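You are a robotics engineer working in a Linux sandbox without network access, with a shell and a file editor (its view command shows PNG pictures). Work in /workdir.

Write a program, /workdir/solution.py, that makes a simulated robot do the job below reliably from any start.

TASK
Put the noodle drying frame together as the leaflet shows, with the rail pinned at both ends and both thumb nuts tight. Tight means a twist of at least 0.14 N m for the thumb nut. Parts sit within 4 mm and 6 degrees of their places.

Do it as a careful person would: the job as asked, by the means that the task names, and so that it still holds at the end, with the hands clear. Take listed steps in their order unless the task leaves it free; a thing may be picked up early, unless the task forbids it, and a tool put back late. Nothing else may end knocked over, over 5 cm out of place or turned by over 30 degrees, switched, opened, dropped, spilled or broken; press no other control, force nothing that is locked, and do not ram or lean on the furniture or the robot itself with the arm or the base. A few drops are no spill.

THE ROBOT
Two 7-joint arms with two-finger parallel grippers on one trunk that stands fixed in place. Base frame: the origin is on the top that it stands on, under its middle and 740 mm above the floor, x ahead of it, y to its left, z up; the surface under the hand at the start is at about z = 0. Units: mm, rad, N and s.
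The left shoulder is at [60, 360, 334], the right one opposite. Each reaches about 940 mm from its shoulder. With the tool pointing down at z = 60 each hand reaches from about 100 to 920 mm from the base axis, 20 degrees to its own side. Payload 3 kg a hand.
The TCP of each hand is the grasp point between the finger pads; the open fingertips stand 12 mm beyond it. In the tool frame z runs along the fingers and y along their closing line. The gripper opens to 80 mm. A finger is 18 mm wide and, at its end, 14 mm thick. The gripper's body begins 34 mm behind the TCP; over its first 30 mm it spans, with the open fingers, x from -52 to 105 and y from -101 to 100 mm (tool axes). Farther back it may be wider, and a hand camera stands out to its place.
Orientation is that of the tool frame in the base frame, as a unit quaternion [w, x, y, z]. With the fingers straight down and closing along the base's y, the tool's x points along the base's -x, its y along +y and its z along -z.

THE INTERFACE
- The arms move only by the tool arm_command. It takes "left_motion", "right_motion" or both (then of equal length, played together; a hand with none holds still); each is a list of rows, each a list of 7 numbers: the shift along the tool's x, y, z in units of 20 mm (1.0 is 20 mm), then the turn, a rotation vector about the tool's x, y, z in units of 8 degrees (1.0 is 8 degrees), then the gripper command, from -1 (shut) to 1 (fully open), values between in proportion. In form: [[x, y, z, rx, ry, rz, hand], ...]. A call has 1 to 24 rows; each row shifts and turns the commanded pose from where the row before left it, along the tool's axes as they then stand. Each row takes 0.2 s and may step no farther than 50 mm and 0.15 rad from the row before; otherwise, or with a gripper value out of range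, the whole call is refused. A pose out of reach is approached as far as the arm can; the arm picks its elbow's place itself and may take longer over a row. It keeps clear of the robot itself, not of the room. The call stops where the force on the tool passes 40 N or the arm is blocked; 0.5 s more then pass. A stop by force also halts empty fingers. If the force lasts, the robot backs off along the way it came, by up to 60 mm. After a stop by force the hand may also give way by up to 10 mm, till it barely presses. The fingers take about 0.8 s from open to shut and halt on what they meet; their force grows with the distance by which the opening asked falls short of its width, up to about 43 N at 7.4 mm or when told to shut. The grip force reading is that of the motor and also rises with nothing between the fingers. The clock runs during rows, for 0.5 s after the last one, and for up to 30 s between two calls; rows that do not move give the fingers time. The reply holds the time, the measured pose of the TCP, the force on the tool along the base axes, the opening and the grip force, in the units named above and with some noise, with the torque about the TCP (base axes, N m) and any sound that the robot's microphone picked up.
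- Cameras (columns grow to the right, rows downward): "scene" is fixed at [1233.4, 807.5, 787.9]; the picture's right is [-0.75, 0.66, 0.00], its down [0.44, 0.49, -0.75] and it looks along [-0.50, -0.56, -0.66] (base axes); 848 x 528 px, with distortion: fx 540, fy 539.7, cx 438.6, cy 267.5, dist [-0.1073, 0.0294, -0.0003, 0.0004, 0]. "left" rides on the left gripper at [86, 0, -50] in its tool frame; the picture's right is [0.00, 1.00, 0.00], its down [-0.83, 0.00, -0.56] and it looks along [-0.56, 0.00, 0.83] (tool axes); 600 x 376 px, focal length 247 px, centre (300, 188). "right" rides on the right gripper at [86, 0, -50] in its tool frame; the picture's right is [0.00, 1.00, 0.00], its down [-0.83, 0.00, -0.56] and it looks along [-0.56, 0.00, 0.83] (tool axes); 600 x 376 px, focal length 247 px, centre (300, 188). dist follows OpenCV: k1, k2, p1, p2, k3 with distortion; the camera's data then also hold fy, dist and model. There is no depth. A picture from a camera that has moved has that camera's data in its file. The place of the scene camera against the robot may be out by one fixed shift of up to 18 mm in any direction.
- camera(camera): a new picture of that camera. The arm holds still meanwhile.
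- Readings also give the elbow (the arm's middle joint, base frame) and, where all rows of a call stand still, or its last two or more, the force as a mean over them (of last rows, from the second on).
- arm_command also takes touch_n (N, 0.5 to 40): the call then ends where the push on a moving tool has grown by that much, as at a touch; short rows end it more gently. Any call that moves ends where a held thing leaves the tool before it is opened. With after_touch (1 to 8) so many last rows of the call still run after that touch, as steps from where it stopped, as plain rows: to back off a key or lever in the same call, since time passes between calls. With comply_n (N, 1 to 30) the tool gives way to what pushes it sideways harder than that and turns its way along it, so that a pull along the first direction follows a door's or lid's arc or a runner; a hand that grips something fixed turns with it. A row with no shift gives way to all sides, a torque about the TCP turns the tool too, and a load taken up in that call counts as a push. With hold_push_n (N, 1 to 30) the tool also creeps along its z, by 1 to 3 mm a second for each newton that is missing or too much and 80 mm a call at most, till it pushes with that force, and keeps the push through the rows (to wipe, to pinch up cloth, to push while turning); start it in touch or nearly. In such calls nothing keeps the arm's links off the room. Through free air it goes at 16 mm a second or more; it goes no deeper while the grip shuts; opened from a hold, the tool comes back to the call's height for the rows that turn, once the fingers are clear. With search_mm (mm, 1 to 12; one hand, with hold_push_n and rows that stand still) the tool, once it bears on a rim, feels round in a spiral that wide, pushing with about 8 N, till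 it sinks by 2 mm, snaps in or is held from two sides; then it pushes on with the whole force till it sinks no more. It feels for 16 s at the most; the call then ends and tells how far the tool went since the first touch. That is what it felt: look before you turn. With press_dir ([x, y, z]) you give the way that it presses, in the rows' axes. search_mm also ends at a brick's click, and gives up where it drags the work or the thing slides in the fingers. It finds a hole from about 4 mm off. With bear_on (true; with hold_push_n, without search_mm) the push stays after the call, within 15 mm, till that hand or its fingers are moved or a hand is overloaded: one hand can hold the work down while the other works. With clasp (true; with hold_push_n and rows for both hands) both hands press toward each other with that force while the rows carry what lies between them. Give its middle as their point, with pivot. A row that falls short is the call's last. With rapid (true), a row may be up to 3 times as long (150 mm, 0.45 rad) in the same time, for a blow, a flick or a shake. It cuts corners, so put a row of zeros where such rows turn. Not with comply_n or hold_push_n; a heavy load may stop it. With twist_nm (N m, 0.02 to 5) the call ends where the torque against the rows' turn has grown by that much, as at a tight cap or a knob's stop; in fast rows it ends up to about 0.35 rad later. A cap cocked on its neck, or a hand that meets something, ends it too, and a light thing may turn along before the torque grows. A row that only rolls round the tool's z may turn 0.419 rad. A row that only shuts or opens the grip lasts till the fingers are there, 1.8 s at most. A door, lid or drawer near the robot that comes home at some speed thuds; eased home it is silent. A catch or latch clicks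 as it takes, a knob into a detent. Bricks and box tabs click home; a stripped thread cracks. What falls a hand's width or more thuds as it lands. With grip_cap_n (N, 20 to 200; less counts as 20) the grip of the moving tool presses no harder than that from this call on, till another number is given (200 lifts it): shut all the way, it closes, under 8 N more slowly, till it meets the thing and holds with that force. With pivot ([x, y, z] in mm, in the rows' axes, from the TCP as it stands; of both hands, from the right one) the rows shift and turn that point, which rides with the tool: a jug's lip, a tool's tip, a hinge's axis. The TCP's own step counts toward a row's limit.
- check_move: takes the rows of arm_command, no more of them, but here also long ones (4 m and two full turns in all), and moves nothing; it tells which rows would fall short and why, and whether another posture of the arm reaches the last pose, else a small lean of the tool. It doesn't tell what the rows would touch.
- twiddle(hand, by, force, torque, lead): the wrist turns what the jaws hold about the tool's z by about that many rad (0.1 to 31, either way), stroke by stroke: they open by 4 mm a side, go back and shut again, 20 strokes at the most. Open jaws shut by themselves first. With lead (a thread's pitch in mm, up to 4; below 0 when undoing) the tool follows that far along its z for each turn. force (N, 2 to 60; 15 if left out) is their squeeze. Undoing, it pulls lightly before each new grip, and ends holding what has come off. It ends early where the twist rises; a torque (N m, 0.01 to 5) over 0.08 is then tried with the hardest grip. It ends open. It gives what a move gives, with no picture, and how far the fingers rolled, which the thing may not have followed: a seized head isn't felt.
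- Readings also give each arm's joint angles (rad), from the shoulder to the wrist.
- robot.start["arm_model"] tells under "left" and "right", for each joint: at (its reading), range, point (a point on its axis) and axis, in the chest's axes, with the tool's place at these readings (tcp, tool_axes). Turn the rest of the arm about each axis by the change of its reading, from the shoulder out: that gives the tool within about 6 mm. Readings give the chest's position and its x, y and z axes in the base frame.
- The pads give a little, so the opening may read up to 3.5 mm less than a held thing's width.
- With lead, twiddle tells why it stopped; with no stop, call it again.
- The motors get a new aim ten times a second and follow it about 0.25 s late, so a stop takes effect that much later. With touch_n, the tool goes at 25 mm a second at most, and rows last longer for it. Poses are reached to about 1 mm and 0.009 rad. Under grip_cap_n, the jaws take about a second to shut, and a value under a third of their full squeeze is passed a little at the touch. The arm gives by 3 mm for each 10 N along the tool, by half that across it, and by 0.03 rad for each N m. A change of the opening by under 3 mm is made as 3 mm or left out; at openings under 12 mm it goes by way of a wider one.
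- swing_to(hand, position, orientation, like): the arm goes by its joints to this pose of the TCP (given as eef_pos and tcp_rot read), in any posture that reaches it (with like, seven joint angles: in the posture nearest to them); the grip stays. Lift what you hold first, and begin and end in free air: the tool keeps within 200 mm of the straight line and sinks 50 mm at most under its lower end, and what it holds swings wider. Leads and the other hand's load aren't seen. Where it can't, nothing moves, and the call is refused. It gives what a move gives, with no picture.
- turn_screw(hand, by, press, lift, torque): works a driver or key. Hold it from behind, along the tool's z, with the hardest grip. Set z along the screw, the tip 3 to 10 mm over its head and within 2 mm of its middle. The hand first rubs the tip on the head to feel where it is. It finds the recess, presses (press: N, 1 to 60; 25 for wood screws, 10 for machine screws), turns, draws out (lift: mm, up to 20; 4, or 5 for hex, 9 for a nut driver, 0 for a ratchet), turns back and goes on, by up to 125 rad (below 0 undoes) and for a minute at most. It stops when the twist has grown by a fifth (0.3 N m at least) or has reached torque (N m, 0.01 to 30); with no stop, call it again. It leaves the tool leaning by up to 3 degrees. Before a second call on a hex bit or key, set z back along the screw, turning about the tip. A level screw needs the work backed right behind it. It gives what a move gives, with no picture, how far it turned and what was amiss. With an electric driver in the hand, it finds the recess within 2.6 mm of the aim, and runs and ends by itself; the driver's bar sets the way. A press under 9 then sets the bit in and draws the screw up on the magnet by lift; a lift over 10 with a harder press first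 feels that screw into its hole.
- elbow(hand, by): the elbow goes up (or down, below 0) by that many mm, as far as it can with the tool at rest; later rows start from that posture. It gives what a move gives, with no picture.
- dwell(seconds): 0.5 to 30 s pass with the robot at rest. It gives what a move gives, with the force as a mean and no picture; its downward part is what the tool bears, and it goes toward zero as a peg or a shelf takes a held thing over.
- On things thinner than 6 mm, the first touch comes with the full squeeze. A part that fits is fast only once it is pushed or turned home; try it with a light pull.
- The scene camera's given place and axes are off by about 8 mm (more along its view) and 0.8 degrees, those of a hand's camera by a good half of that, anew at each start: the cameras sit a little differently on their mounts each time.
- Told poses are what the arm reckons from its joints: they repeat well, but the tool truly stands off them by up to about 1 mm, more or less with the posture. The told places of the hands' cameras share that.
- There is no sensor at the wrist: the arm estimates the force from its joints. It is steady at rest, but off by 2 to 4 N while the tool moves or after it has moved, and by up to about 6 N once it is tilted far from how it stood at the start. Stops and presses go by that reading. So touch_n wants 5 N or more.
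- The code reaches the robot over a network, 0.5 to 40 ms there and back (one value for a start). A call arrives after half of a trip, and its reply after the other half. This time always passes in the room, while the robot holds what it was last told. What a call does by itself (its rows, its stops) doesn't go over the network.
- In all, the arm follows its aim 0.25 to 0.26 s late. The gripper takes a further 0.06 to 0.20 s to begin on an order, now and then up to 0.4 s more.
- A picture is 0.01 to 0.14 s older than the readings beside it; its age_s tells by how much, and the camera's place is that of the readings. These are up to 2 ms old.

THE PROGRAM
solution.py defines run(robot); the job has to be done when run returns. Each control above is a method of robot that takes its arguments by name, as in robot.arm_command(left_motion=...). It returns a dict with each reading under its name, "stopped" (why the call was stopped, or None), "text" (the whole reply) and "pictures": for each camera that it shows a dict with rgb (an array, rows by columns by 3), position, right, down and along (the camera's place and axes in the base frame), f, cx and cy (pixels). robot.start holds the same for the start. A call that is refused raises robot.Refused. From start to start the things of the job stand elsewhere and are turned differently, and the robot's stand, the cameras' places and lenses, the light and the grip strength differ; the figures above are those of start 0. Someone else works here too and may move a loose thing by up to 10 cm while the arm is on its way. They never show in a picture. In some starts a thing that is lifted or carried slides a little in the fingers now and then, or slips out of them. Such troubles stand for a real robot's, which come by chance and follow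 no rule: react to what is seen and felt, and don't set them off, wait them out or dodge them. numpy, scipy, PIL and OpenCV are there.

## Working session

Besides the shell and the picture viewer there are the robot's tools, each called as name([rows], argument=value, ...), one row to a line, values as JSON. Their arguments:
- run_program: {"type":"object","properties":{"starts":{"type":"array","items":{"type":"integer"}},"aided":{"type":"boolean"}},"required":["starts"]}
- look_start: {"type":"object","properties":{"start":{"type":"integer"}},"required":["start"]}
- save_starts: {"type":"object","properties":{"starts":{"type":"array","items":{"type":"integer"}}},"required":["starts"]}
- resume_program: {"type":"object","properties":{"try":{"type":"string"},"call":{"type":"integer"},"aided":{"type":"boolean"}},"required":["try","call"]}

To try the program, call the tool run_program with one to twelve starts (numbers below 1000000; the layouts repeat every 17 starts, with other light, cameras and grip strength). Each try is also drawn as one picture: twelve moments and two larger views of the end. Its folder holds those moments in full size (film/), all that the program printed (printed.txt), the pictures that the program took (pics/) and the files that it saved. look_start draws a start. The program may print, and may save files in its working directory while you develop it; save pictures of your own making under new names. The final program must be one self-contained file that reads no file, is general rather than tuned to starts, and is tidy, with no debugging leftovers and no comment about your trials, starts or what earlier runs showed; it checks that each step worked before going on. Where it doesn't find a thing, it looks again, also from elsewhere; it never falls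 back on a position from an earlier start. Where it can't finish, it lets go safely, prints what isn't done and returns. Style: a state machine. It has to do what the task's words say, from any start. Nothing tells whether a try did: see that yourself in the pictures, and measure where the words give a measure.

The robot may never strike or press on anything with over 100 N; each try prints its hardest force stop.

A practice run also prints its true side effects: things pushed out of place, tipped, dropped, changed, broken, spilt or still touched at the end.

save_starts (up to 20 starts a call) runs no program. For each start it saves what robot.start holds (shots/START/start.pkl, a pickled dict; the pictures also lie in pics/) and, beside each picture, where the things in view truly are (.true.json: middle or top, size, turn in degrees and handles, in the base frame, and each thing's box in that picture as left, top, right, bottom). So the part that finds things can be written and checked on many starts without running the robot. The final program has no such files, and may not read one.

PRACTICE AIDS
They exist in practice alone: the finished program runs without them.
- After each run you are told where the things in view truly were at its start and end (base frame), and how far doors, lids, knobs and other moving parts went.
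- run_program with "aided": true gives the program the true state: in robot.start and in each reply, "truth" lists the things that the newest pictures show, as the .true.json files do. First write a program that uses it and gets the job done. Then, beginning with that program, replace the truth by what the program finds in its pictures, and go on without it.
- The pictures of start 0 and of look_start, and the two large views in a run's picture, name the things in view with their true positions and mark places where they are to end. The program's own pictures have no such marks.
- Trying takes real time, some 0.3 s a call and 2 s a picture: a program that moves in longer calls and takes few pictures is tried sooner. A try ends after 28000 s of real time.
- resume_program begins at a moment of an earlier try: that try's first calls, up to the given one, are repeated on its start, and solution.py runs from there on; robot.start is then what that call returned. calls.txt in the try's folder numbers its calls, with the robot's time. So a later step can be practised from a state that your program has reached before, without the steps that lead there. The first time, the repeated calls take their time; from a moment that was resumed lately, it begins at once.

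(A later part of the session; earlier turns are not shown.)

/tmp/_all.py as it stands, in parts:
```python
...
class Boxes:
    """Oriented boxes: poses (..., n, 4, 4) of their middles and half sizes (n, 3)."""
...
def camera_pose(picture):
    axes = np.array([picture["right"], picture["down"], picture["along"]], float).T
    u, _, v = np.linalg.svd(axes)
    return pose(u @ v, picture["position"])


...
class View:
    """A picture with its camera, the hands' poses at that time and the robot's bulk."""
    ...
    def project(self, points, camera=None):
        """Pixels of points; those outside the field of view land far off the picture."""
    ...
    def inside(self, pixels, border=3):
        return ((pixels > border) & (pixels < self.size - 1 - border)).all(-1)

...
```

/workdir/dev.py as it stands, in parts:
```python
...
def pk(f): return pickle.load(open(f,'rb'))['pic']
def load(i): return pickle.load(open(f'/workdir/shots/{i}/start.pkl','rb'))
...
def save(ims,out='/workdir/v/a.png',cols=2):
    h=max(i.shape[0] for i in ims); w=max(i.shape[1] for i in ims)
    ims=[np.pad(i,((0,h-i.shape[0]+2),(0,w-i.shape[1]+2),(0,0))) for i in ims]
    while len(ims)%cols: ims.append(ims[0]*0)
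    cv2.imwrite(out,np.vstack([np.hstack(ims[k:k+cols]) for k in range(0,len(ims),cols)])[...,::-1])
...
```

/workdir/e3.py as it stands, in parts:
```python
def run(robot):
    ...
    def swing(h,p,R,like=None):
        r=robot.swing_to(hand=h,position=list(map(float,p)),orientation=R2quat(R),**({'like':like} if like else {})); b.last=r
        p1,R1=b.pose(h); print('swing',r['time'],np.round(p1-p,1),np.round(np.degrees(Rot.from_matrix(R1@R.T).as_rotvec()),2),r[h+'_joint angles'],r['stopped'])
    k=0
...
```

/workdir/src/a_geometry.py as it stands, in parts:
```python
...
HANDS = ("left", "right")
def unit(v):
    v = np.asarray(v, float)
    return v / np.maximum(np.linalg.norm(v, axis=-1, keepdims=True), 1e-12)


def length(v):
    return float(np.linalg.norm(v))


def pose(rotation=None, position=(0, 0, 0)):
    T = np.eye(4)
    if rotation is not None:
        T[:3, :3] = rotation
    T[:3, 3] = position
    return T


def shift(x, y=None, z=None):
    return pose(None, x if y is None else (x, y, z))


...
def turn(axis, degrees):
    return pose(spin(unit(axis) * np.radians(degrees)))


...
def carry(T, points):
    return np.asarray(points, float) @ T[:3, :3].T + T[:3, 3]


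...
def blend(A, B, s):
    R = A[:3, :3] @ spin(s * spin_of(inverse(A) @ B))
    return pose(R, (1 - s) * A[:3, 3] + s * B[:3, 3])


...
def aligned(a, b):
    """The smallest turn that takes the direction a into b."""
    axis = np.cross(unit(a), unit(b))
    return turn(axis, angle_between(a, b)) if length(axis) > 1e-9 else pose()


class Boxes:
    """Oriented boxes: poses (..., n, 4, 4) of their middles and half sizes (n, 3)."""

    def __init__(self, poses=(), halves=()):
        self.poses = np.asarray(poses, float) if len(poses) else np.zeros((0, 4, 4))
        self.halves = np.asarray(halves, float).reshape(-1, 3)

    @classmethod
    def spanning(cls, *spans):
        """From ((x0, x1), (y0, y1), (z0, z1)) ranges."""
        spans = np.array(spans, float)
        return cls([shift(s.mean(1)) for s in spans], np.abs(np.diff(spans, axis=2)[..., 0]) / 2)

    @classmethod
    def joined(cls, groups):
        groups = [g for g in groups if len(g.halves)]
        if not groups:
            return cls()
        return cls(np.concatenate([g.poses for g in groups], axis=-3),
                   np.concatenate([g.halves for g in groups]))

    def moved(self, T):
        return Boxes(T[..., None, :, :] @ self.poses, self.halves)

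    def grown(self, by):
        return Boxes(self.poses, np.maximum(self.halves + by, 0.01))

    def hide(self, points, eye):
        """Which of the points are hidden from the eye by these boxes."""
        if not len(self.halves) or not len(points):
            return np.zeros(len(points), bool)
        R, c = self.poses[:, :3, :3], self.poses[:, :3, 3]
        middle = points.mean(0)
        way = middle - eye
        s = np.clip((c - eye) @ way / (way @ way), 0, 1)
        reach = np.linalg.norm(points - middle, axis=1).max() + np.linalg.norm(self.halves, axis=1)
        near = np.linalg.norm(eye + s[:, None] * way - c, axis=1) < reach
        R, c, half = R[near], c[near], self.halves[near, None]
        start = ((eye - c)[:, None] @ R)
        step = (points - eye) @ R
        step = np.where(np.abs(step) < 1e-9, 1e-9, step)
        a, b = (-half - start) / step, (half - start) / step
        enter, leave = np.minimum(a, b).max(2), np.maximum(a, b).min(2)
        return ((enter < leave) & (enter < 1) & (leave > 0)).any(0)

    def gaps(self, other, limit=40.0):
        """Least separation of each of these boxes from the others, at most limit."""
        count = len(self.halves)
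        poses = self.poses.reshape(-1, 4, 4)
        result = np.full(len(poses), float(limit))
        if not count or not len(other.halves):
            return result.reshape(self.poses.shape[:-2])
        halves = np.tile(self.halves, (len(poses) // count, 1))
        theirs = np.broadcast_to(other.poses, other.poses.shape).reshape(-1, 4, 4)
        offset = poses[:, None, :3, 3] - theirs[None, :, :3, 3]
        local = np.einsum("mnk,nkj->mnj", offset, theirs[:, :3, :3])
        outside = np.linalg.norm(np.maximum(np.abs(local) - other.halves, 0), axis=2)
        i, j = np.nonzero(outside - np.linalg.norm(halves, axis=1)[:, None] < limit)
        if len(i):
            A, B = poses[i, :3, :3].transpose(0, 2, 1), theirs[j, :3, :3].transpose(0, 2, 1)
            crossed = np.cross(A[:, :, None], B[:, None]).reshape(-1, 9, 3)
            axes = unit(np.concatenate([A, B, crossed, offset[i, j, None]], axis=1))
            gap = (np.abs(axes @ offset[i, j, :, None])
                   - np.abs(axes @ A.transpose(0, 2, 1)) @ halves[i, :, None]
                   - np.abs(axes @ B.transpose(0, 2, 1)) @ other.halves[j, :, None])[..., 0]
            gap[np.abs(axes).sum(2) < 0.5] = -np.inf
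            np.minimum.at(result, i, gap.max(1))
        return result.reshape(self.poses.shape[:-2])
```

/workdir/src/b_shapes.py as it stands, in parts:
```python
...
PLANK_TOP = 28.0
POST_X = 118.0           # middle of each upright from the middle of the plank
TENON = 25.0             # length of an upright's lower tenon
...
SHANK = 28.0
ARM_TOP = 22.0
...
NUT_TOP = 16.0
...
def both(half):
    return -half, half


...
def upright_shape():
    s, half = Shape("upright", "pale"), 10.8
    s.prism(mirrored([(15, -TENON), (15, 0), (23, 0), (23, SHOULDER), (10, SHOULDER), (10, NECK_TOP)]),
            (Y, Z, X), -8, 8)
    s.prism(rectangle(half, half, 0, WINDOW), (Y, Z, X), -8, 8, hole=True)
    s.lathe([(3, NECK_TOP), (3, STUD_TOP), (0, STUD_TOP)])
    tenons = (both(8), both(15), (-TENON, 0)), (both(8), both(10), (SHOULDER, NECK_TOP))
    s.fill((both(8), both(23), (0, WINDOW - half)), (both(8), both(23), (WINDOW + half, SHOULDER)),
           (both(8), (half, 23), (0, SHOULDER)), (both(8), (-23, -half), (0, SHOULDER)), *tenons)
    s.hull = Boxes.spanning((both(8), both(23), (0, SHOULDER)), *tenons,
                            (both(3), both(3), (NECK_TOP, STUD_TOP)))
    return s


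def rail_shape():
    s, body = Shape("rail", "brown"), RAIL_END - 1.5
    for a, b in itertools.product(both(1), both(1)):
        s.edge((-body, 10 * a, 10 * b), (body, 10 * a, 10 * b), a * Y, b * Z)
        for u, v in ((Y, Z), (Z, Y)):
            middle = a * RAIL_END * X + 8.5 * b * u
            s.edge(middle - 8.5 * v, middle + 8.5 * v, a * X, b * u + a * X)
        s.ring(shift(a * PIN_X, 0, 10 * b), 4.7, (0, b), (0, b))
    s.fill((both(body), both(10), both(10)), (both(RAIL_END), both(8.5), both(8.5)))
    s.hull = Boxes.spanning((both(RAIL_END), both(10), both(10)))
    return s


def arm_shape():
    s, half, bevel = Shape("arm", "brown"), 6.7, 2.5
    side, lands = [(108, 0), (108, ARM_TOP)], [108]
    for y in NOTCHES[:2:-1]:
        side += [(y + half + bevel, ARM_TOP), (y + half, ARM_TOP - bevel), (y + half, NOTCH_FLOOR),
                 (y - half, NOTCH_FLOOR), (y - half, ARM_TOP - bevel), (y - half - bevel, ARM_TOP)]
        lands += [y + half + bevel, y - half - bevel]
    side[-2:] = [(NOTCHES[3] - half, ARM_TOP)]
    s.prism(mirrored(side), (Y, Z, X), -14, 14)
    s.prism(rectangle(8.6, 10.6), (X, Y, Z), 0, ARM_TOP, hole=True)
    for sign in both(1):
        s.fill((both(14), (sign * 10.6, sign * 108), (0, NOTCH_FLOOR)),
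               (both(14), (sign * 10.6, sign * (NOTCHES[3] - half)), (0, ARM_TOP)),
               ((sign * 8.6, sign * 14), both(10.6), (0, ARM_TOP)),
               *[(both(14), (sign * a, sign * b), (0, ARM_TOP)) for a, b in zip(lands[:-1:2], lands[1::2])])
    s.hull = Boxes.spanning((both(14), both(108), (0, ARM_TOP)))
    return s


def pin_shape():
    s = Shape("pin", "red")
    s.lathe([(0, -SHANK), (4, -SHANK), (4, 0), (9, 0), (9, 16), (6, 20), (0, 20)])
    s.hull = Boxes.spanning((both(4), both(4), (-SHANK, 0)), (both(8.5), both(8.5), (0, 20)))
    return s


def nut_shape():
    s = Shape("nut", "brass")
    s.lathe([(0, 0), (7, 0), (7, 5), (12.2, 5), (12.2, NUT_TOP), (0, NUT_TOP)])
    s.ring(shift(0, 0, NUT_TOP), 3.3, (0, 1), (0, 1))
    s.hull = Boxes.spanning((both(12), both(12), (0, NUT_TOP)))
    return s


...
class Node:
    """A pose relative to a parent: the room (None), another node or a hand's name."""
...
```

```bash
cd /workdir; python3 - <<'E'
import re
s=open('src/b_shapes.py').read()
s=s.replace('POST_X = 118.0','POST_X = 116.0').replace('8.6','8.5').replace('15.6','15.5').replace('10.6','10.5').replace('"pale"), 10.8','"pale"), 10.6')
s=s.replace('side, lands = [(108, 0), (108, ARM_TOP)], [108]','side, lands = [(108, 0), (108, ARM_TOP - bevel), (108 - bevel, ARM_TOP)], [108 - bevel]').replace('6.7, 2.5','6.6, 2.0')
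s=s.replace('[(0, -SHANK), (4, -SHANK), (4, 0), (9, 0), (9, 16), (6, 20), (0, 20)]','[(0, -SHANK), (3, -SHANK), (4, 1.2 - SHANK), (4, 0), (8, 0), (9, 1.2), (9, 15), (6, 20), (0, 20)]')
s=s.replace('[(0, 0), (7, 0), (7, 5), (12.2, 5), (12.2, NUT_TOP), (0, NUT_TOP)]','[(0, 0), (11.3, 0), (12.4, 1.2), (12.4, NUT_TOP - 1.2), (11.3, NUT_TOP), (0, NUT_TOP)]').replace('NUT_TOP), 3.3','NUT_TOP), 3.6')
s=s.replace('4.7, (0, b)','4.6, (0, b)')
open('src/b_shapes.py','w').write(s)
E
cat > t4.py <<'E'
from dev import *
import matplotlib; matplotlib.use('Agg'); import matplotlib.pyplot as plt
E
python3 t4.py 2>&1 | tail -1
cat > t4.py <<'E'
from dev import *
col={'frame plank':(120,60,30),'frame rail':(255,128,0),'notched arm':(255,0,255),'frame upright':(0,160,0),'drying rod':(0,200,200),'locking pin':(255,0,0),'thumb nut':(200,200,0)}
S=700; A=np.full((S,S,3),255,np.uint8); B=A.copy(); st={}
for i in range(17):
    s=load(i)
    for c in ('scene','left','right'):
        p=s['pictures'][c]; v=View(p,Node(camera_pose(p)),{},Boxes())
        L=np.log(v.smooth+4); ch=np.dstack([L[...,0]-L[...,1],L[...,2]-L[...,1],L[...,1]])
        teal=(ch[...,0]<-.1)&(ch[...,1]>-.25)&(ch[...,1]<.15); ref=np.median(ch[teal],0); st.setdefault('ref',[]).append(ref)
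        ch=ch-ref
        for t in json.load(open(f'shots/{i}/pics/000_{c}.true.json'))['things']:
            x0,y0,x1,y1=t['box']; C=np.array(t['centre']); C[2]=t['foot_top_z'][1]-(5 if t['name'] in('locking pin',) else 0)
            q=v.project(C[None])[0].round().astype(int)
            if not v.inside(q,8): continue
            r=7 if t['name']=='frame plank' else 5
            w=ch[q[1]-r:q[1]+r+1,q[0]-r:q[0]+r+1].reshape(-1,3); w=w[w[:,0]>.35]
            if len(w)<8: continue
            w=w[np.argsort(-w[:,0]*(t['name']=='locking pin')+w[:,1]*(t['name']=='thumb nut')-w[:,2]*(t['name'] not in('locking pin','thumb nut')))][:max(5,len(w)//2)]
            m=np.median(w,0); st.setdefault(t['name'],[]).append(m)
            cv2.circle(A,(int(m[0]*300+50),int(-m[1]*500+100)),3,col[t['name']],-1 if c=='scene' else 1)
            cv2.circle(B,(int(m[0]*300+50),int(-m[2]*300+250)),3,col[t['name']],-1 if c=='scene' else 1)
for k,w in st.items(): w=np.array(w); print(k,len(w),np.percentile(w,3,axis=0),np.median(w,0),np.percentile(w,97,axis=0))
save([A,B])
E
python3 t4.py
```

```text
ModuleNotFoundError: No module named 'matplotlib'Traceback (most recent call last):
  File "/workdir/t4.py", line 12, in <module>
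    x0,y0,x1,y1=t['box']; C=np.array(t['centre']); C[2]=t['foot_top_z'][1]-(5 if t['name'] in('locking pin',) else 0)
                ~^^^^^^^
KeyError: 'box'
```

View /workdir/v/a.png

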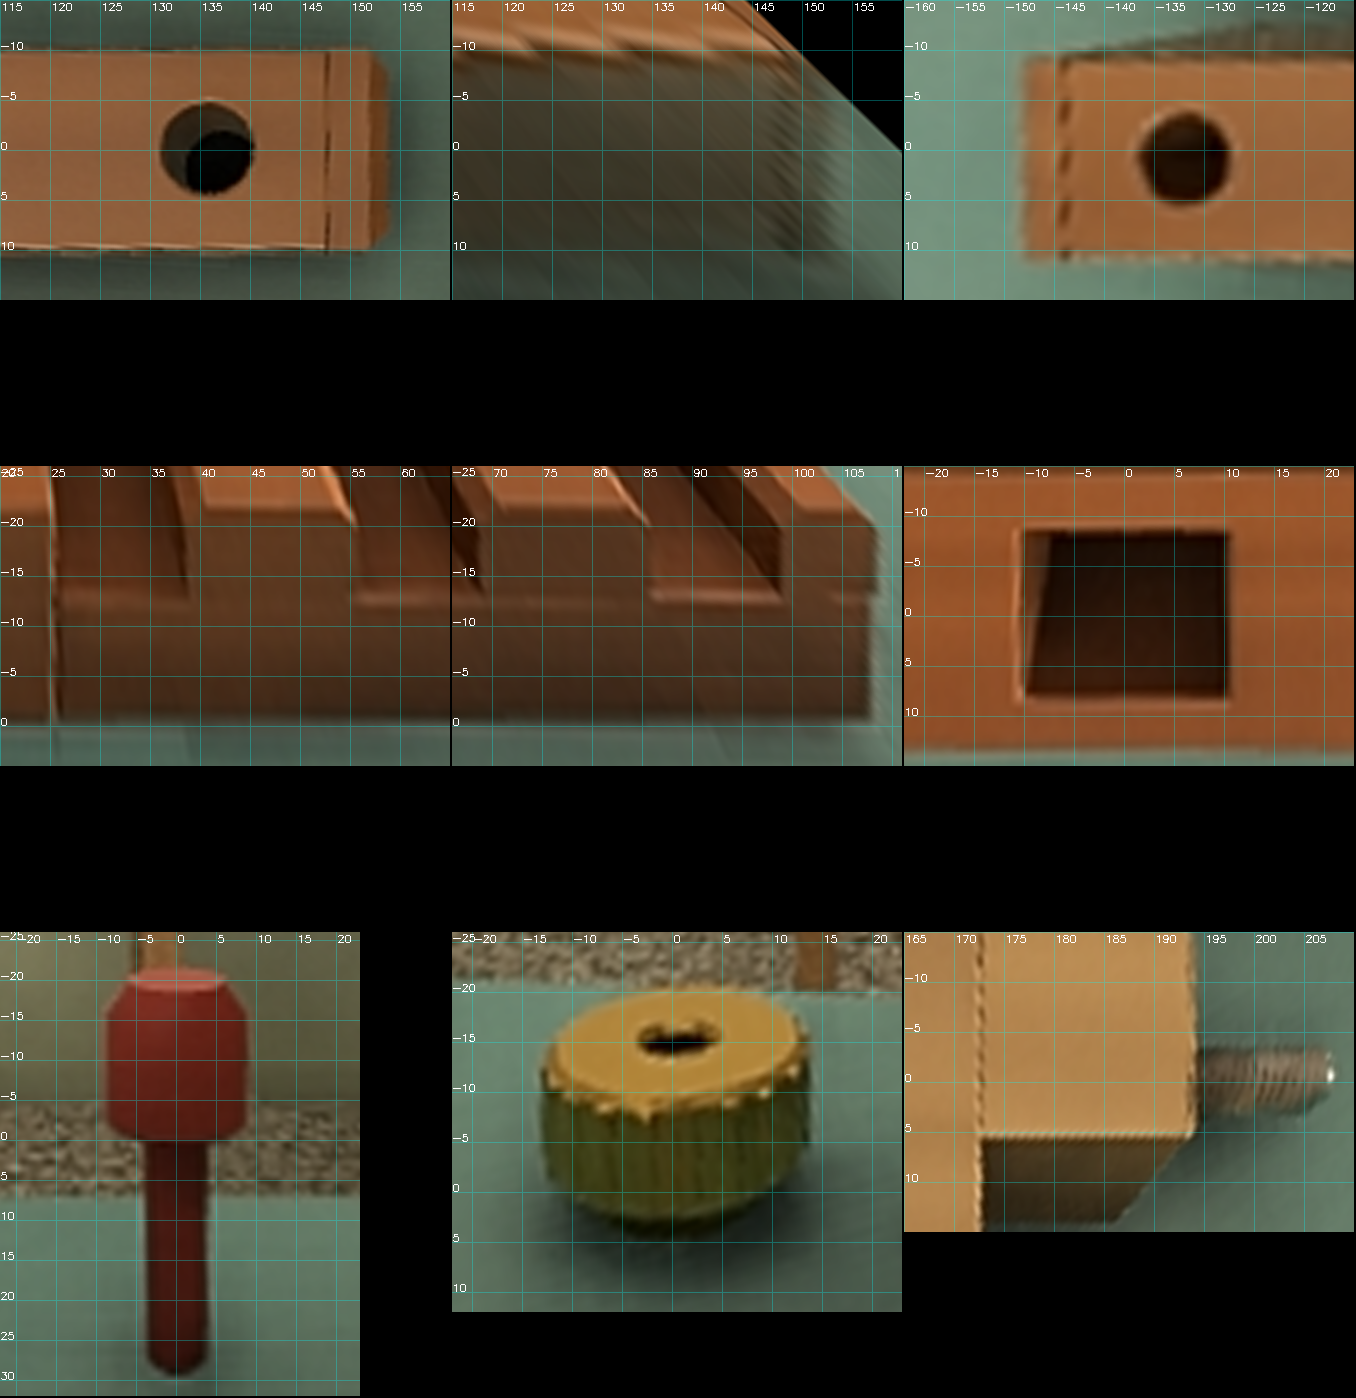

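```bash
cd /workdir; sed -i "s/x0,y0,x1,y1=t\['box'\]; //" t4.py; python3 t4.py
```

```text
ref 51 [-0.25 -0.16  4.73] [-0.2  -0.11  4.99] [-0.15 -0.06  5.22]
frame plank 47 [ 0.48 -0.33 -0.8 ] [ 0.59 -0.25 -0.52] [ 0.65 -0.18 -0.26]
frame upright 67 [ 0.39 -0.41 -0.21] [ 0.48 -0.35  0.07] [ 0.52 -0.28  0.17]
notched arm 63 [ 0.44 -0.43 -1.14] [ 0.67 -0.33 -0.36] [ 0.77 -0.14 -0.13]
locking pin 86 [ 0.72 -0.25 -1.47] [ 1.14 -0.13 -1.02] [ 1.26 -0.07 -0.65]
frame rail 48 [ 0.52 -0.4  -0.66] [ 0.6  -0.33 -0.31] [ 0.67 -0.27 -0.18]
drying rod 178 [ 0.35 -0.27  0.03] [ 0.37 -0.22  0.22] [ 0.43 -0.19  0.4 ]
thumb nut 90 [ 0.42 -0.89 -0.7 ] [ 0.48 -0.69 -0.29] [ 0.53 -0.59  0.06]
```

```bash
cd /workdir
python3 - <<'E'
s=open('/workdir/src/a_geometry.py').read()
i=s.index('class Boxes:')
s=s[:i]+'''class Boxes:
    """Oriented boxes: poses (..., n, 4, 4) of their middles, half sizes (n, 3) and
    the radii (n) by which they are padded all round."""

    def __init__(self, poses=(), halves=(), radii=0.0):
        self.poses = np.asarray(poses, float) if len(poses) else np.zeros((0, 4, 4))
        self.halves = np.asarray(halves, float).reshape(-1, 3)
        self.radii = np.zeros(len(self.halves)) + radii

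    def __len__(self):
        return len(self.halves)

    @classmethod
    def spanning(cls, *spans, rounded=0.0):
        """From ((x0, x1), (y0, y1), (z0, z1)) ranges."""
        spans = np.array(spans, float)
        halves = np.abs(np.diff(spans, axis=2)[..., 0]) / 2
        return cls([shift(s.mean(1)) for s in spans], halves - rounded, rounded)

    @classmethod
    def capsule(cls, a, b, radius):
        a, b = np.asarray(a, float), np.asarray(b, float)
        way = (b - a) * (1 if b[2] >= a[2] else -1)
        return cls([shift((a + b) / 2) @ aligned(Z, way)], [(0, 0, length(way) / 2)], radius)

    @classmethod
    def joined(cls, groups):
        groups = [g for g in groups if len(g)]
        if not groups:
            return cls()
        return cls(np.concatenate([g.poses for g in groups], axis=-3),
                   np.concatenate([g.halves for g in groups]), np.concatenate([g.radii for g in groups]))

    def moved(self, T):
        return Boxes(T[..., None, :, :] @ self.poses, self.halves, self.radii)

    def grown(self, by):
        return Boxes(self.poses, self.halves, self.radii + by)

    def hide(self, points, eye):
        """Which of the points are hidden from the eye by these boxes."""
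        if not len(self) or not len(points):
            return np.zeros(len(points), bool)
        R, c, half = self.poses[:, :3, :3], self.poses[:, :3, 3], self.halves + self.radii[:, None]
        middle = points.mean(0)
        way = middle - eye
        s = np.clip((c - eye) @ way / (way @ way), 0, 1)
        reach = np.linalg.norm(points - middle, axis=1).max() + np.linalg.norm(half, axis=1)
        near = np.linalg.norm(eye + s[:, None] * way - c, axis=1) < reach
        R, c, half = R[near], c[near], half[near, None]
        start = (eye - c)[:, None] @ R
        step = (points - eye) @ R
        step = np.where(np.abs(step) < 1e-9, 1e-9, step)
        a, b = (-half - start) / step, (half - start) / step
        enter, leave = np.minimum(a, b).max(2), np.maximum(a, b).min(2)
        return ((enter < leave) & (enter > 0) & (enter < 1)).any(0)

    def gaps(self, other, limit=40.0):
        """Least separation of each of these boxes from the others, at most limit."""
        poses = self.poses.reshape(-1, 4, 4)
        result = np.full(len(poses), float(limit))
        if not len(self) or not len(other):
            return result.reshape(self.poses.shape[:-2])
        index = np.arange(len(poses)) % len(self)
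        halves, radii = self.halves[index], self.radii[index]
        reach = np.linalg.norm(halves, axis=1) + radii + limit
        for T, half, radius in zip(other.poses, other.halves, other.radii):
            offset = (poses[:, :3, 3] - T[:3, 3]) @ T[:3, :3]
            outside = np.sign(offset) * np.maximum(np.abs(offset) - half, 0)
            i = np.flatnonzero(np.einsum("nk,nk->n", outside, outside) < (reach + radius) ** 2)
            if not len(i):
                continue
            A = poses[i, :3, :3].transpose(0, 2, 1) @ T[:3, :3]
            B = np.broadcast_to(np.eye(3), A.shape)
            crossed = np.cross(A[:, :, None], B[:, None]).reshape(-1, 9, 3)
            axes = np.concatenate([A, B, crossed, outside[i, None]], axis=1)
            norms = np.linalg.norm(axes, axis=2)
            gap = (np.abs(axes @ offset[i, :, None])[..., 0] - np.abs(axes) @ half
                   - (np.abs(axes @ A.transpose(0, 2, 1)) @ halves[i, :, None])[..., 0])
            gap = np.where(norms > 1e-3, gap / np.maximum(norms, 1e-3), -np.inf).max(1)
            result[i] = np.minimum(result[i], gap - radii[i] - radius)
        return result.reshape(self.poses.shape[:-2])
'''
open('/workdir/src/a_geometry.py','w').write(s)
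E
cat > src/e_arm.py <<'E'
# ----------------------------------------------------------------------------
# The arms: kinematics, bulk and paths
# ----------------------------------------------------------------------------

DOWN = pose(np.diag([-1.0, 1.0, -1.0]))
OPEN = 80.0


def fingers(opening):
    g = opening / 2
    return Boxes.spanning(*[(both(x), (side * (g + y0), side * (g + y1)), z) for side in both(1)
                            for x, y0, y1, z in ((9, 0, 14, (-6, 12)), (10, 6, 20, (-16, -6)),
                                                 (10.5, 11, 26, (-36, -16)))])


def palm(hand):
    """The hand without its fingers, padded by the room that it is to be given."""
    knob = (-48, 48 if hand == "left" else -48, -130)
    return Boxes.joined([
        Boxes.spanning((both(20), both(102), (-120, -34)), rounded=6),
        Boxes.spanning(((-52, -28), both(16), (-82, -45))),
        Boxes([shift(87, 0, -66) @ turn(Y, -34)], [(14, 14, 14)]),
        Boxes.capsule((20, 0, -92), (80, 0, -72), 7),
        Boxes.spanning((both(44), both(44), (-185, -95)), rounded=28),
        Boxes.capsule((0, 0, -134), knob, 26)]).grown(3)


class Arm:
    LEVERS = np.array([800, 800, 500, 600, 330, 330, 200.0])

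    def __init__(self, start, hand):
        model = start["arm_model"][hand]
        chest = pose(np.array(start["chest axes"], float).T, start["chest position"])
        self.hand = hand
        self.rest = np.array(model["at"], float)
        self.low, self.high = np.array(model["range"], float).T
        self.points = carry(chest, model["point"])
        self.axes = unit(np.array(model["axis"], float) @ chest[:3, :3].T)
        self.crosses = np.array([np.cross(np.eye(3), a) for a in self.axes])
        self.tool = chest @ pose(Rotation.from_matrix(np.array(model["tool_axes"]).T).as_matrix(), model["tcp"])
        self.palm = palm(hand)
        self.links = self.link_capsules()
        self.base = Boxes.capsule(self.points[0], self.points[0] * (1, 1, 0), 100)
        self.random = np.random.default_rng(0)

    def link_capsules(self):
        """(joint, capsules) of the links, as they stand at the model's own readings."""
        shoulder, _, upper, elbow, wrist, _, flange = self.points
        up, forward = unit(upper - shoulder), -self.axes[4] * np.sign(self.axes[4] @ (elbow - wrist))
        tool_z = self.tool[:3, 2]
        out = unit(flange - wrist - tool_z * ((flange - wrist) @ tool_z))
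        side = np.cross(out, tool_z)
        hinge = np.cross(unit(elbow - upper), -up)
        head = wrist + 88 * out
        layout = [(1, shoulder, upper - 90 * up, 64),
                  (2, upper - 90 * up, elbow + 45 * hinge, 62), (2, elbow - 60 * hinge, elbow + 60 * hinge, 58),
                  (3, elbow - 45 * hinge, wrist - 290 * forward, 60),
                  (4, wrist - 290 * forward, wrist - 200 * forward + 10 * side, 57),
                  (4, wrist - 190 * forward + 40 * side, wrist - 90 * forward + 85 * side, 44),
                  (4, wrist - 90 * forward + 85 * side, wrist + 85 * side, 46),
                  (4, wrist - 5 * side, wrist + 80 * side, 54),
                  (5, wrist, head - 10 * tool_z, 52), (5, head + 10 * tool_z, head - 38 * tool_z, 48)]
        return [(joint, Boxes.capsule(a, b, radius + 8)) for joint, a, b, radius in layout]

    def motions(self, q):
        """How each link has moved from the model's posture: (..., 7, 4, 4)."""
        angle = (np.asarray(q, float) - self.rest)[..., None, None]
        R = np.eye(3) + np.sin(angle) * self.crosses + (1 - np.cos(angle)) * (self.crosses @ self.crosses)
        G = np.zeros(R.shape[:-2] + (4, 4))
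        G[..., :3, :3], G[..., 3, 3] = R, 1
        G[..., :3, 3] = self.points - (R @ self.points[..., None])[..., 0]
        for j in range(1, 7):
            G[..., j, :, :] = G[..., j - 1, :, :] @ G[..., j, :, :]
        return G

    def forward(self, q):
        return self.motions(q)[..., 6, :, :] @ self.tool

    def jacobian(self, q):
        """The tool's poses and Jacobians, with lengths in units of 300 mm."""
        G = self.motions(q)
        T = G[:, 6] @ self.tool
        axes = (G[..., :3, :3] @ self.axes[..., None])[..., 0]
        points = (G[..., :3, :3] @ self.points[..., None])[..., 0] + G[..., :3, 3]
        J = np.concatenate([np.cross(axes, T[:, None, :3, 3] - points) / 300, axes], axis=2)
        return T, J.transpose(0, 2, 1)

    def solve(self, targets, q, rounds):
        """Joint angles for the target poses, found from q, and which of them were reached."""
        q, busy = q.copy(), np.arange(len(q))
        for _ in range(rounds):
            T, J = self.jacobian(q[busy])
            turned = Rotation.from_matrix(targets[busy, :3, :3] @ T[:, :3, :3].transpose(0, 2, 1))
            error = np.hstack([(targets[busy, :3, 3] - T[:, :3, 3]) / 300, turned.as_rotvec()])
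            size = np.linalg.norm(error, axis=1)
            far = size > 1e-3
            busy, J, error, size = busy[far], J[far], error[far], size[far, None, None]
            if not len(busy):
                break
            damped = J @ J.transpose(0, 2, 1) + np.eye(6) * (1e-4 + 0.05 * np.minimum(size, 1))
            step = (J.transpose(0, 2, 1) @ np.linalg.solve(damped, error[..., None]))[..., 0]
            step /= np.maximum(np.abs(step).max(1, keepdims=True) / 0.5, 1)
            q[busy] = np.clip(q[busy] + step, self.low + 0.05, self.high - 0.05)
        reached = np.ones(len(q), bool)
        reached[busy] = False
        return q, reached

    def seeds(self, targets, count):
        way = targets[:, :2, 3] - self.points[0, :2]
        bearing = np.arctan2(way[:, 1], way[:, 0]) * self.axes[0, 2]
        q = np.tile([0, 0.5, 0, 1.8, 0, 0.8, 0], (len(targets), count, 1))
        swivel = self.random.uniform(-1, 1, count)
        q[..., 0], q[..., 2] = bearing[:, None] - 0.8 * swivel, swivel
        q[..., 4] = self.random.permutation(np.linspace(-2.2, 2.2, count))
        q[..., 6] = self.random.permutation(np.linspace(self.low[6] + 0.6, self.high[6] - 0.6, count))
        return q

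    def link_bulk(self, q):
        G = self.motions(q)
        return Boxes.joined([boxes.moved(G[..., joint, :, :]) for joint, boxes in self.links])

    def hand_bulk(self, opening, load=Boxes()):
        return Boxes.joined([self.palm, fingers(opening), load])

    def bulk(self, q, hand_bulk):
        return Boxes.joined([self.link_bulk(q), hand_bulk.moved(self.forward(q))])

    def strain(self, q):
        """How awkward postures are: near a joint's limit, stretched out or near singular."""
        room = np.minimum(q - self.low, self.high - q)
        J = self.jacobian(q)[1]
        agility = np.sqrt(np.maximum(np.linalg.eigvalsh(J @ J.transpose(0, 2, 1))[:, 0], 0))
        cost = (12 * (np.maximum(0.55 - room, 0) ** 2).sum(1) + 4 * np.maximum(1.1 - q[:, 3], 0) ** 2
                + 0.25 * q[:, 2] ** 2 + 0.05 * q[:, 4] ** 2 + 40 * np.maximum(0.25 - agility, 0) ** 2)
        return np.where((room.min(1) < 0.15) | (q[:, 3] < 0.68) | (agility < 0.05), np.inf, cost)

    def postures(self, routes, obstacles, near=None, tries=14):
        """For routes (n, waypoints, 4, 4) of the tool: the cost of the best way to
        follow each (inf if there is none) and its joint angles at the waypoints."""
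        count, steps = routes.shape[:2]
        seeds = self.seeds(routes[:, 0], tries)
        if near is not None:
            seeds[:, 0] = near
        owner = np.repeat(np.arange(count), tries)
        q, cost = np.zeros((len(owner), steps, 7)), np.zeros(len(owner))
        alive, last = np.arange(len(owner)), seeds.reshape(-1, 7)
        for k in range(steps):
            if not len(alive):
                break
            found, reached = self.solve(routes[owner[alive], k], last, 15 if k else 35)
            if k:
                reached &= np.abs(found - last).max(1) < 0.9
            alive, last = alive[reached], found[reached]
            if len(alive):
                cost[alive] = np.maximum(cost[alive], self.strain(last))
                fine = np.isfinite(cost[alive])
                alive, last = alive[fine], last[fine]
                q[alive, k] = last
        total = np.full(len(owner), np.inf)
        if len(alive):
            gap = self.link_bulk(q[alive]).gaps(obstacles, 35).min((1, 2))
            total[alive] = np.where(gap > 0, cost[alive] + (1 - gap / 35) ** 2 * 1.5, np.inf)
            if near is not None:
                total[alive] += 0.04 * ((q[alive, 0] - near) ** 2).sum(1)
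        best = total.reshape(count, tries).argmin(1) + np.arange(count) * tries
        return total[best], q[best]

    def path(self, start, goal, hand_bulk, obstacles, margin=16.0):
        """Joint waypoints from start to goal that keep clear of the obstacles, or None."""
        levers = self.LEVERS + np.linalg.norm(hand_bulk.poses[:, :3, 3], axis=1).max() * (np.arange(7) > 3) * 0.5

        def gaps(q):
            bulk = self.bulk(q, hand_bulk)
            gap = bulk.gaps(obstacles, margin)
            own = len(self.links)
            gap[:, own:] = np.minimum(gap[:, own:], hand_bulk.moved(self.forward(q)).gaps(self.base, margin))
            return gap

        ends = gaps(np.array([start, goal]))

        def free(a, b):
            q = np.linspace(a, b, int(length((b - a) * levers) / 14) + 2)
            need = np.minimum(margin, np.minimum(*[
                gap + 0.08 * np.maximum(np.linalg.norm((q - end) * levers, axis=1, keepdims=True) - 10, 0)
                for gap, end in zip(ends, (start, goal))])) - 0.5
            return all((gaps(q[k::4]) >= need[k::4]).all() for k in range(min(4, len(q))))

        def raised(q, by):
            found, reached = self.solve((shift(0, 0, by) @ self.forward(q))[None], q[None], 25)
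            return found[0] if reached[0] else q + (0, -by / 700, 0, 0, 0, 0, 0)

        def shortened(points):
            result, k = [points[0]], 0
            while k < len(points) - 1:
                k = next(j for j in range(len(points) - 1, k, -1) if j == k + 1 or free(points[k], points[j]))
                result.append(points[k])
            return result

        if free(start, goal):
            return [start, goal]
        heights = self.forward(np.array([start, goal]))[:, 2, 3]
        for level in (heights.max(), *(h for h in (120, 200, 280, 360, 440) if h > heights.max() + 20)):
            a, b = (raised(q, level - h) for q, h in zip((start, goal), heights))
            middle = (a + b) / 2
            middle = raised(middle, max(0, level - self.forward(middle)[2, 3]))
            points = [start, a, middle, b, goal]
            if all(free(*leg) for leg in zip(points, points[1:])):
                return shortened(points)
        trees = [[start]], [[goal]]
        for k in range(400):
            aim = np.clip(start + (goal - start) * self.random.random() + self.random.normal(0, 0.6, 7),
                          self.low + 0.2, self.high - 0.2)
            grown, other = trees[k % 2], trees[1 - k % 2]
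            branch = min(grown, key=lambda b: length((b[-1] - aim) * levers))
            step = aim - branch[-1]
            aim = branch[-1] + step * min(1, self.random.uniform(60, 400) / length(step * levers))
            if free(branch[-1], aim):
                grown.append(branch + [aim])
                meeting = min(other, key=lambda b: length((b[-1] - aim) * levers))
                if free(aim, meeting[-1]):
                    points = grown[-1] + meeting[::-1]
                    return shortened(points[::-1] if k % 2 else points)
        return None
E
cat > t5.py <<'E'
from dev import *
import time
s=load(0); A={h:Arm(s,h) for h in HANDS}
for h,q,p in (('left',[-0.445, 0.504, 0.346, 1.976, 1.126, 1.271, -2.398],[640.3, 260.1, 200.2]),('left',[-1.293, 0.862, 0.894, 2.037, -1.314, 0.361, -2.466],[660.4,559.6,100.1]),('right',[0.086, 0.377, 0.216, 1.96, 1.204, 0.934, -2.135],[640.6,-69.8,240.7])):
    print(A[h].forward(q)[:3,3]-p, A[h].strain(np.array([q])))
# pseudo-inverse prediction of the robot's own posture choice
q=np.array([[0.044, 0.881, -0.002, 1.391, 0.002, 0.874, 0.042]]); T0=A['left'].forward(q[0]); T1=shift(720,329,80)@turn(Z,90)@DOWN
for k in range(1,13): q,ok=A['left'].solve(blend(T0,T1,k/12)[None],q,10)
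print(q,'real [0.321, 0.705, -0.298, 1.759, 0.295, 0.714, 1.443]')
def wire(im,v,B,sc):
    for T,hf,r in zip(B.poses,B.halves,B.radii):
        pts=carry(T,np.array(list(itertools.product(*[(-a,a) for a in hf]))))
        d=unit(np.random.default_rng(0).normal(size=(200,3)))*r
        px=v.project((pts[:,None]+d).reshape(-1,3))*sc
        cv2.polylines(im,[cv2.convexHull(px.astype('i4'))],True,(255,0,255),1)
ims=[]
for i,f,ql,qr in ((0,'runs/004_start0/s0.pkl',[-0.445, 0.504, 0.346, 1.976, 1.126, 1.271, -2.398],[0.105, -0.079, 0.093, 2.248, 0.003, 0.97, 0.197]),(15,None,None,None)):
    s=load(i); A={h:Arm(s,h) for h in HANDS}; p=pk(f) if f else s['pictures']['scene']; v=View(p,Node(camera_pose(p)),{},Boxes())
    im=cv2.resize(v.rgb,None,fx=1.5,fy=1.5)
    for h,q in (('left',ql),('right',qr)):
        q=np.array(q or s[h+'_joint angles']); wire(im,v,Boxes.joined([A[h].bulk(q,A[h].hand_bulk(80)),A[h].base]).grown(-6),1.5)
    ims.append(im[:480,380:1200] if i==0 else im[:480,:820])
save(ims)
# the pole
def ray(i,uv):
    p=load(i)['pictures']['scene']; n=cv2.undistortPoints(np.array([[uv]],float),np.array([[p['f'],0,p['cx']],[0,p['fy'],p['cy']],[0,0,1]]),p['dist'])[0,0]
    return p['position'],camera_pose(p)[:3,:3]@np.r_[n,1]
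for i,uv in ((0,(585,108)),(1,(110,158)),(4,(625,160)),(9,(525,85)),(15,(262,120))):
    o,d=ray(i,uv); print(i,o+d*(100-o[2])/d[2])
t=time.time(); R=np.array([[shift(800,250,z)@turn(Z,a)@turn(Y,-60)@DOWN for z in (90,40)] for a in range(0,360,15)])
c,q=A['left'].postures(R,Boxes.spanning(((-500,1500),(-1500,1500),(-100,0)))); print(c,time.time()-t)
E
python3 t5.py
```

```text
[0.36 0.26 0.17] [0.09]
[ 0.96 -0.7   0.4 ] [0.29]
[0.17 0.42 0.  ] [0.08]
[[ 0.32  0.71 -0.3   1.76  0.29  0.72  1.44]] real [0.321, 0.705, -0.298, 1.759, 0.295, 0.714, 1.443]
0 [-102.86  -34.75  100.  ]
1 [-78.77   7.75 100.  ]
4 [-181.83  -44.17  100.  ]
9 [ 78.4   55.03 100.  ]
15 [117.06 -17.82 100.  ]
[ inf 0.77 1.58 1.86 1.92 2.77  inf  inf  inf  inf  inf  inf  inf  inf  inf  inf  inf  inf 0.06 0.08 0.12 0.2  0.36  inf] 0.042986392974853516
```

```bash
cd /workdir && ls -la . src && wc -l src/*.py
```

```text
.:
total 100
drwxr-xr-x  8 agent agent 4096 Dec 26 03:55 .
drwxr-xr-x 22 root  root  4096 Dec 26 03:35 ..
-rw-r--r--  1 agent agent 5088 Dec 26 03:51 ba.pkl
-rw-r--r--  1 agent agent 2200 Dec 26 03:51 dev.py
-rw-r--r--  1 agent agent  963 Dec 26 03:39 e1.py
-rw-r--r--  1 agent agent 1605 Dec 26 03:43 e2.py
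-rw-r--r--  1 agent agent 2173 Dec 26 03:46 e3.py
-rw-r--r--  1 agent agent 3100 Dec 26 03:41 geo.py
-rw-r--r--  1 agent agent 1906 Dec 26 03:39 lib0.py
-rw-r--r--  1 agent agent  671 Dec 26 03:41 m.py
-rw-r--r--  1 agent agent  388 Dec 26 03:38 mont.py
drwxr-xr-x  2 agent agent 4096 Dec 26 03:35 pics
drwxr-xr-x  6 agent agent 4096 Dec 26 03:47 runs
drwxr-xr-x 19 agent agent 4096 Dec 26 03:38 shots
-rw-r--r--  1 agent agent 4079 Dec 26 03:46 solution.py
drwxr-xr-x  2 agent agent 4096 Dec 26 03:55 src
drwxr-xr-x  3 agent agent 4096 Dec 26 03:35 start0
-rw-r--r--  1 agent agent 1845 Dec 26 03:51 t1.py
-rw-r--r--  1 agent agent 1065 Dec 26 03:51 t2.py
-rw-r--r--  1 agent agent 2069 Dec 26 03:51 t3.py
-rw-r--r--  1 agent agent 1666 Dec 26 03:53 t4.py
-rw-r--r--  1 agent agent 2262 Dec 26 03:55 t5.py
drwxr-xr-x  2 agent agent 4096 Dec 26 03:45 v

src:
total 52
drwxr-xr-x 2 agent agent  4096 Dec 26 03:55 .
drwxr-xr-x 8 agent agent  4096 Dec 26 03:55 ..
-rw-r--r-- 1 agent agent  6261 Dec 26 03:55 a_geometry.py
-rw-r--r-- 1 agent agent 11455 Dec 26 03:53 b_shapes.py
-rw-r--r-- 1 agent agent  8994 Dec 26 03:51 c_fitting.py
-rw-r--r-- 1 agent agent 11562 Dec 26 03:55 e_arm.py
  170 src/a_geometry.py
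  250 src/b_shapes.py
  156 src/c_fitting.py
  223 src/e_arm.py
  799 total
```

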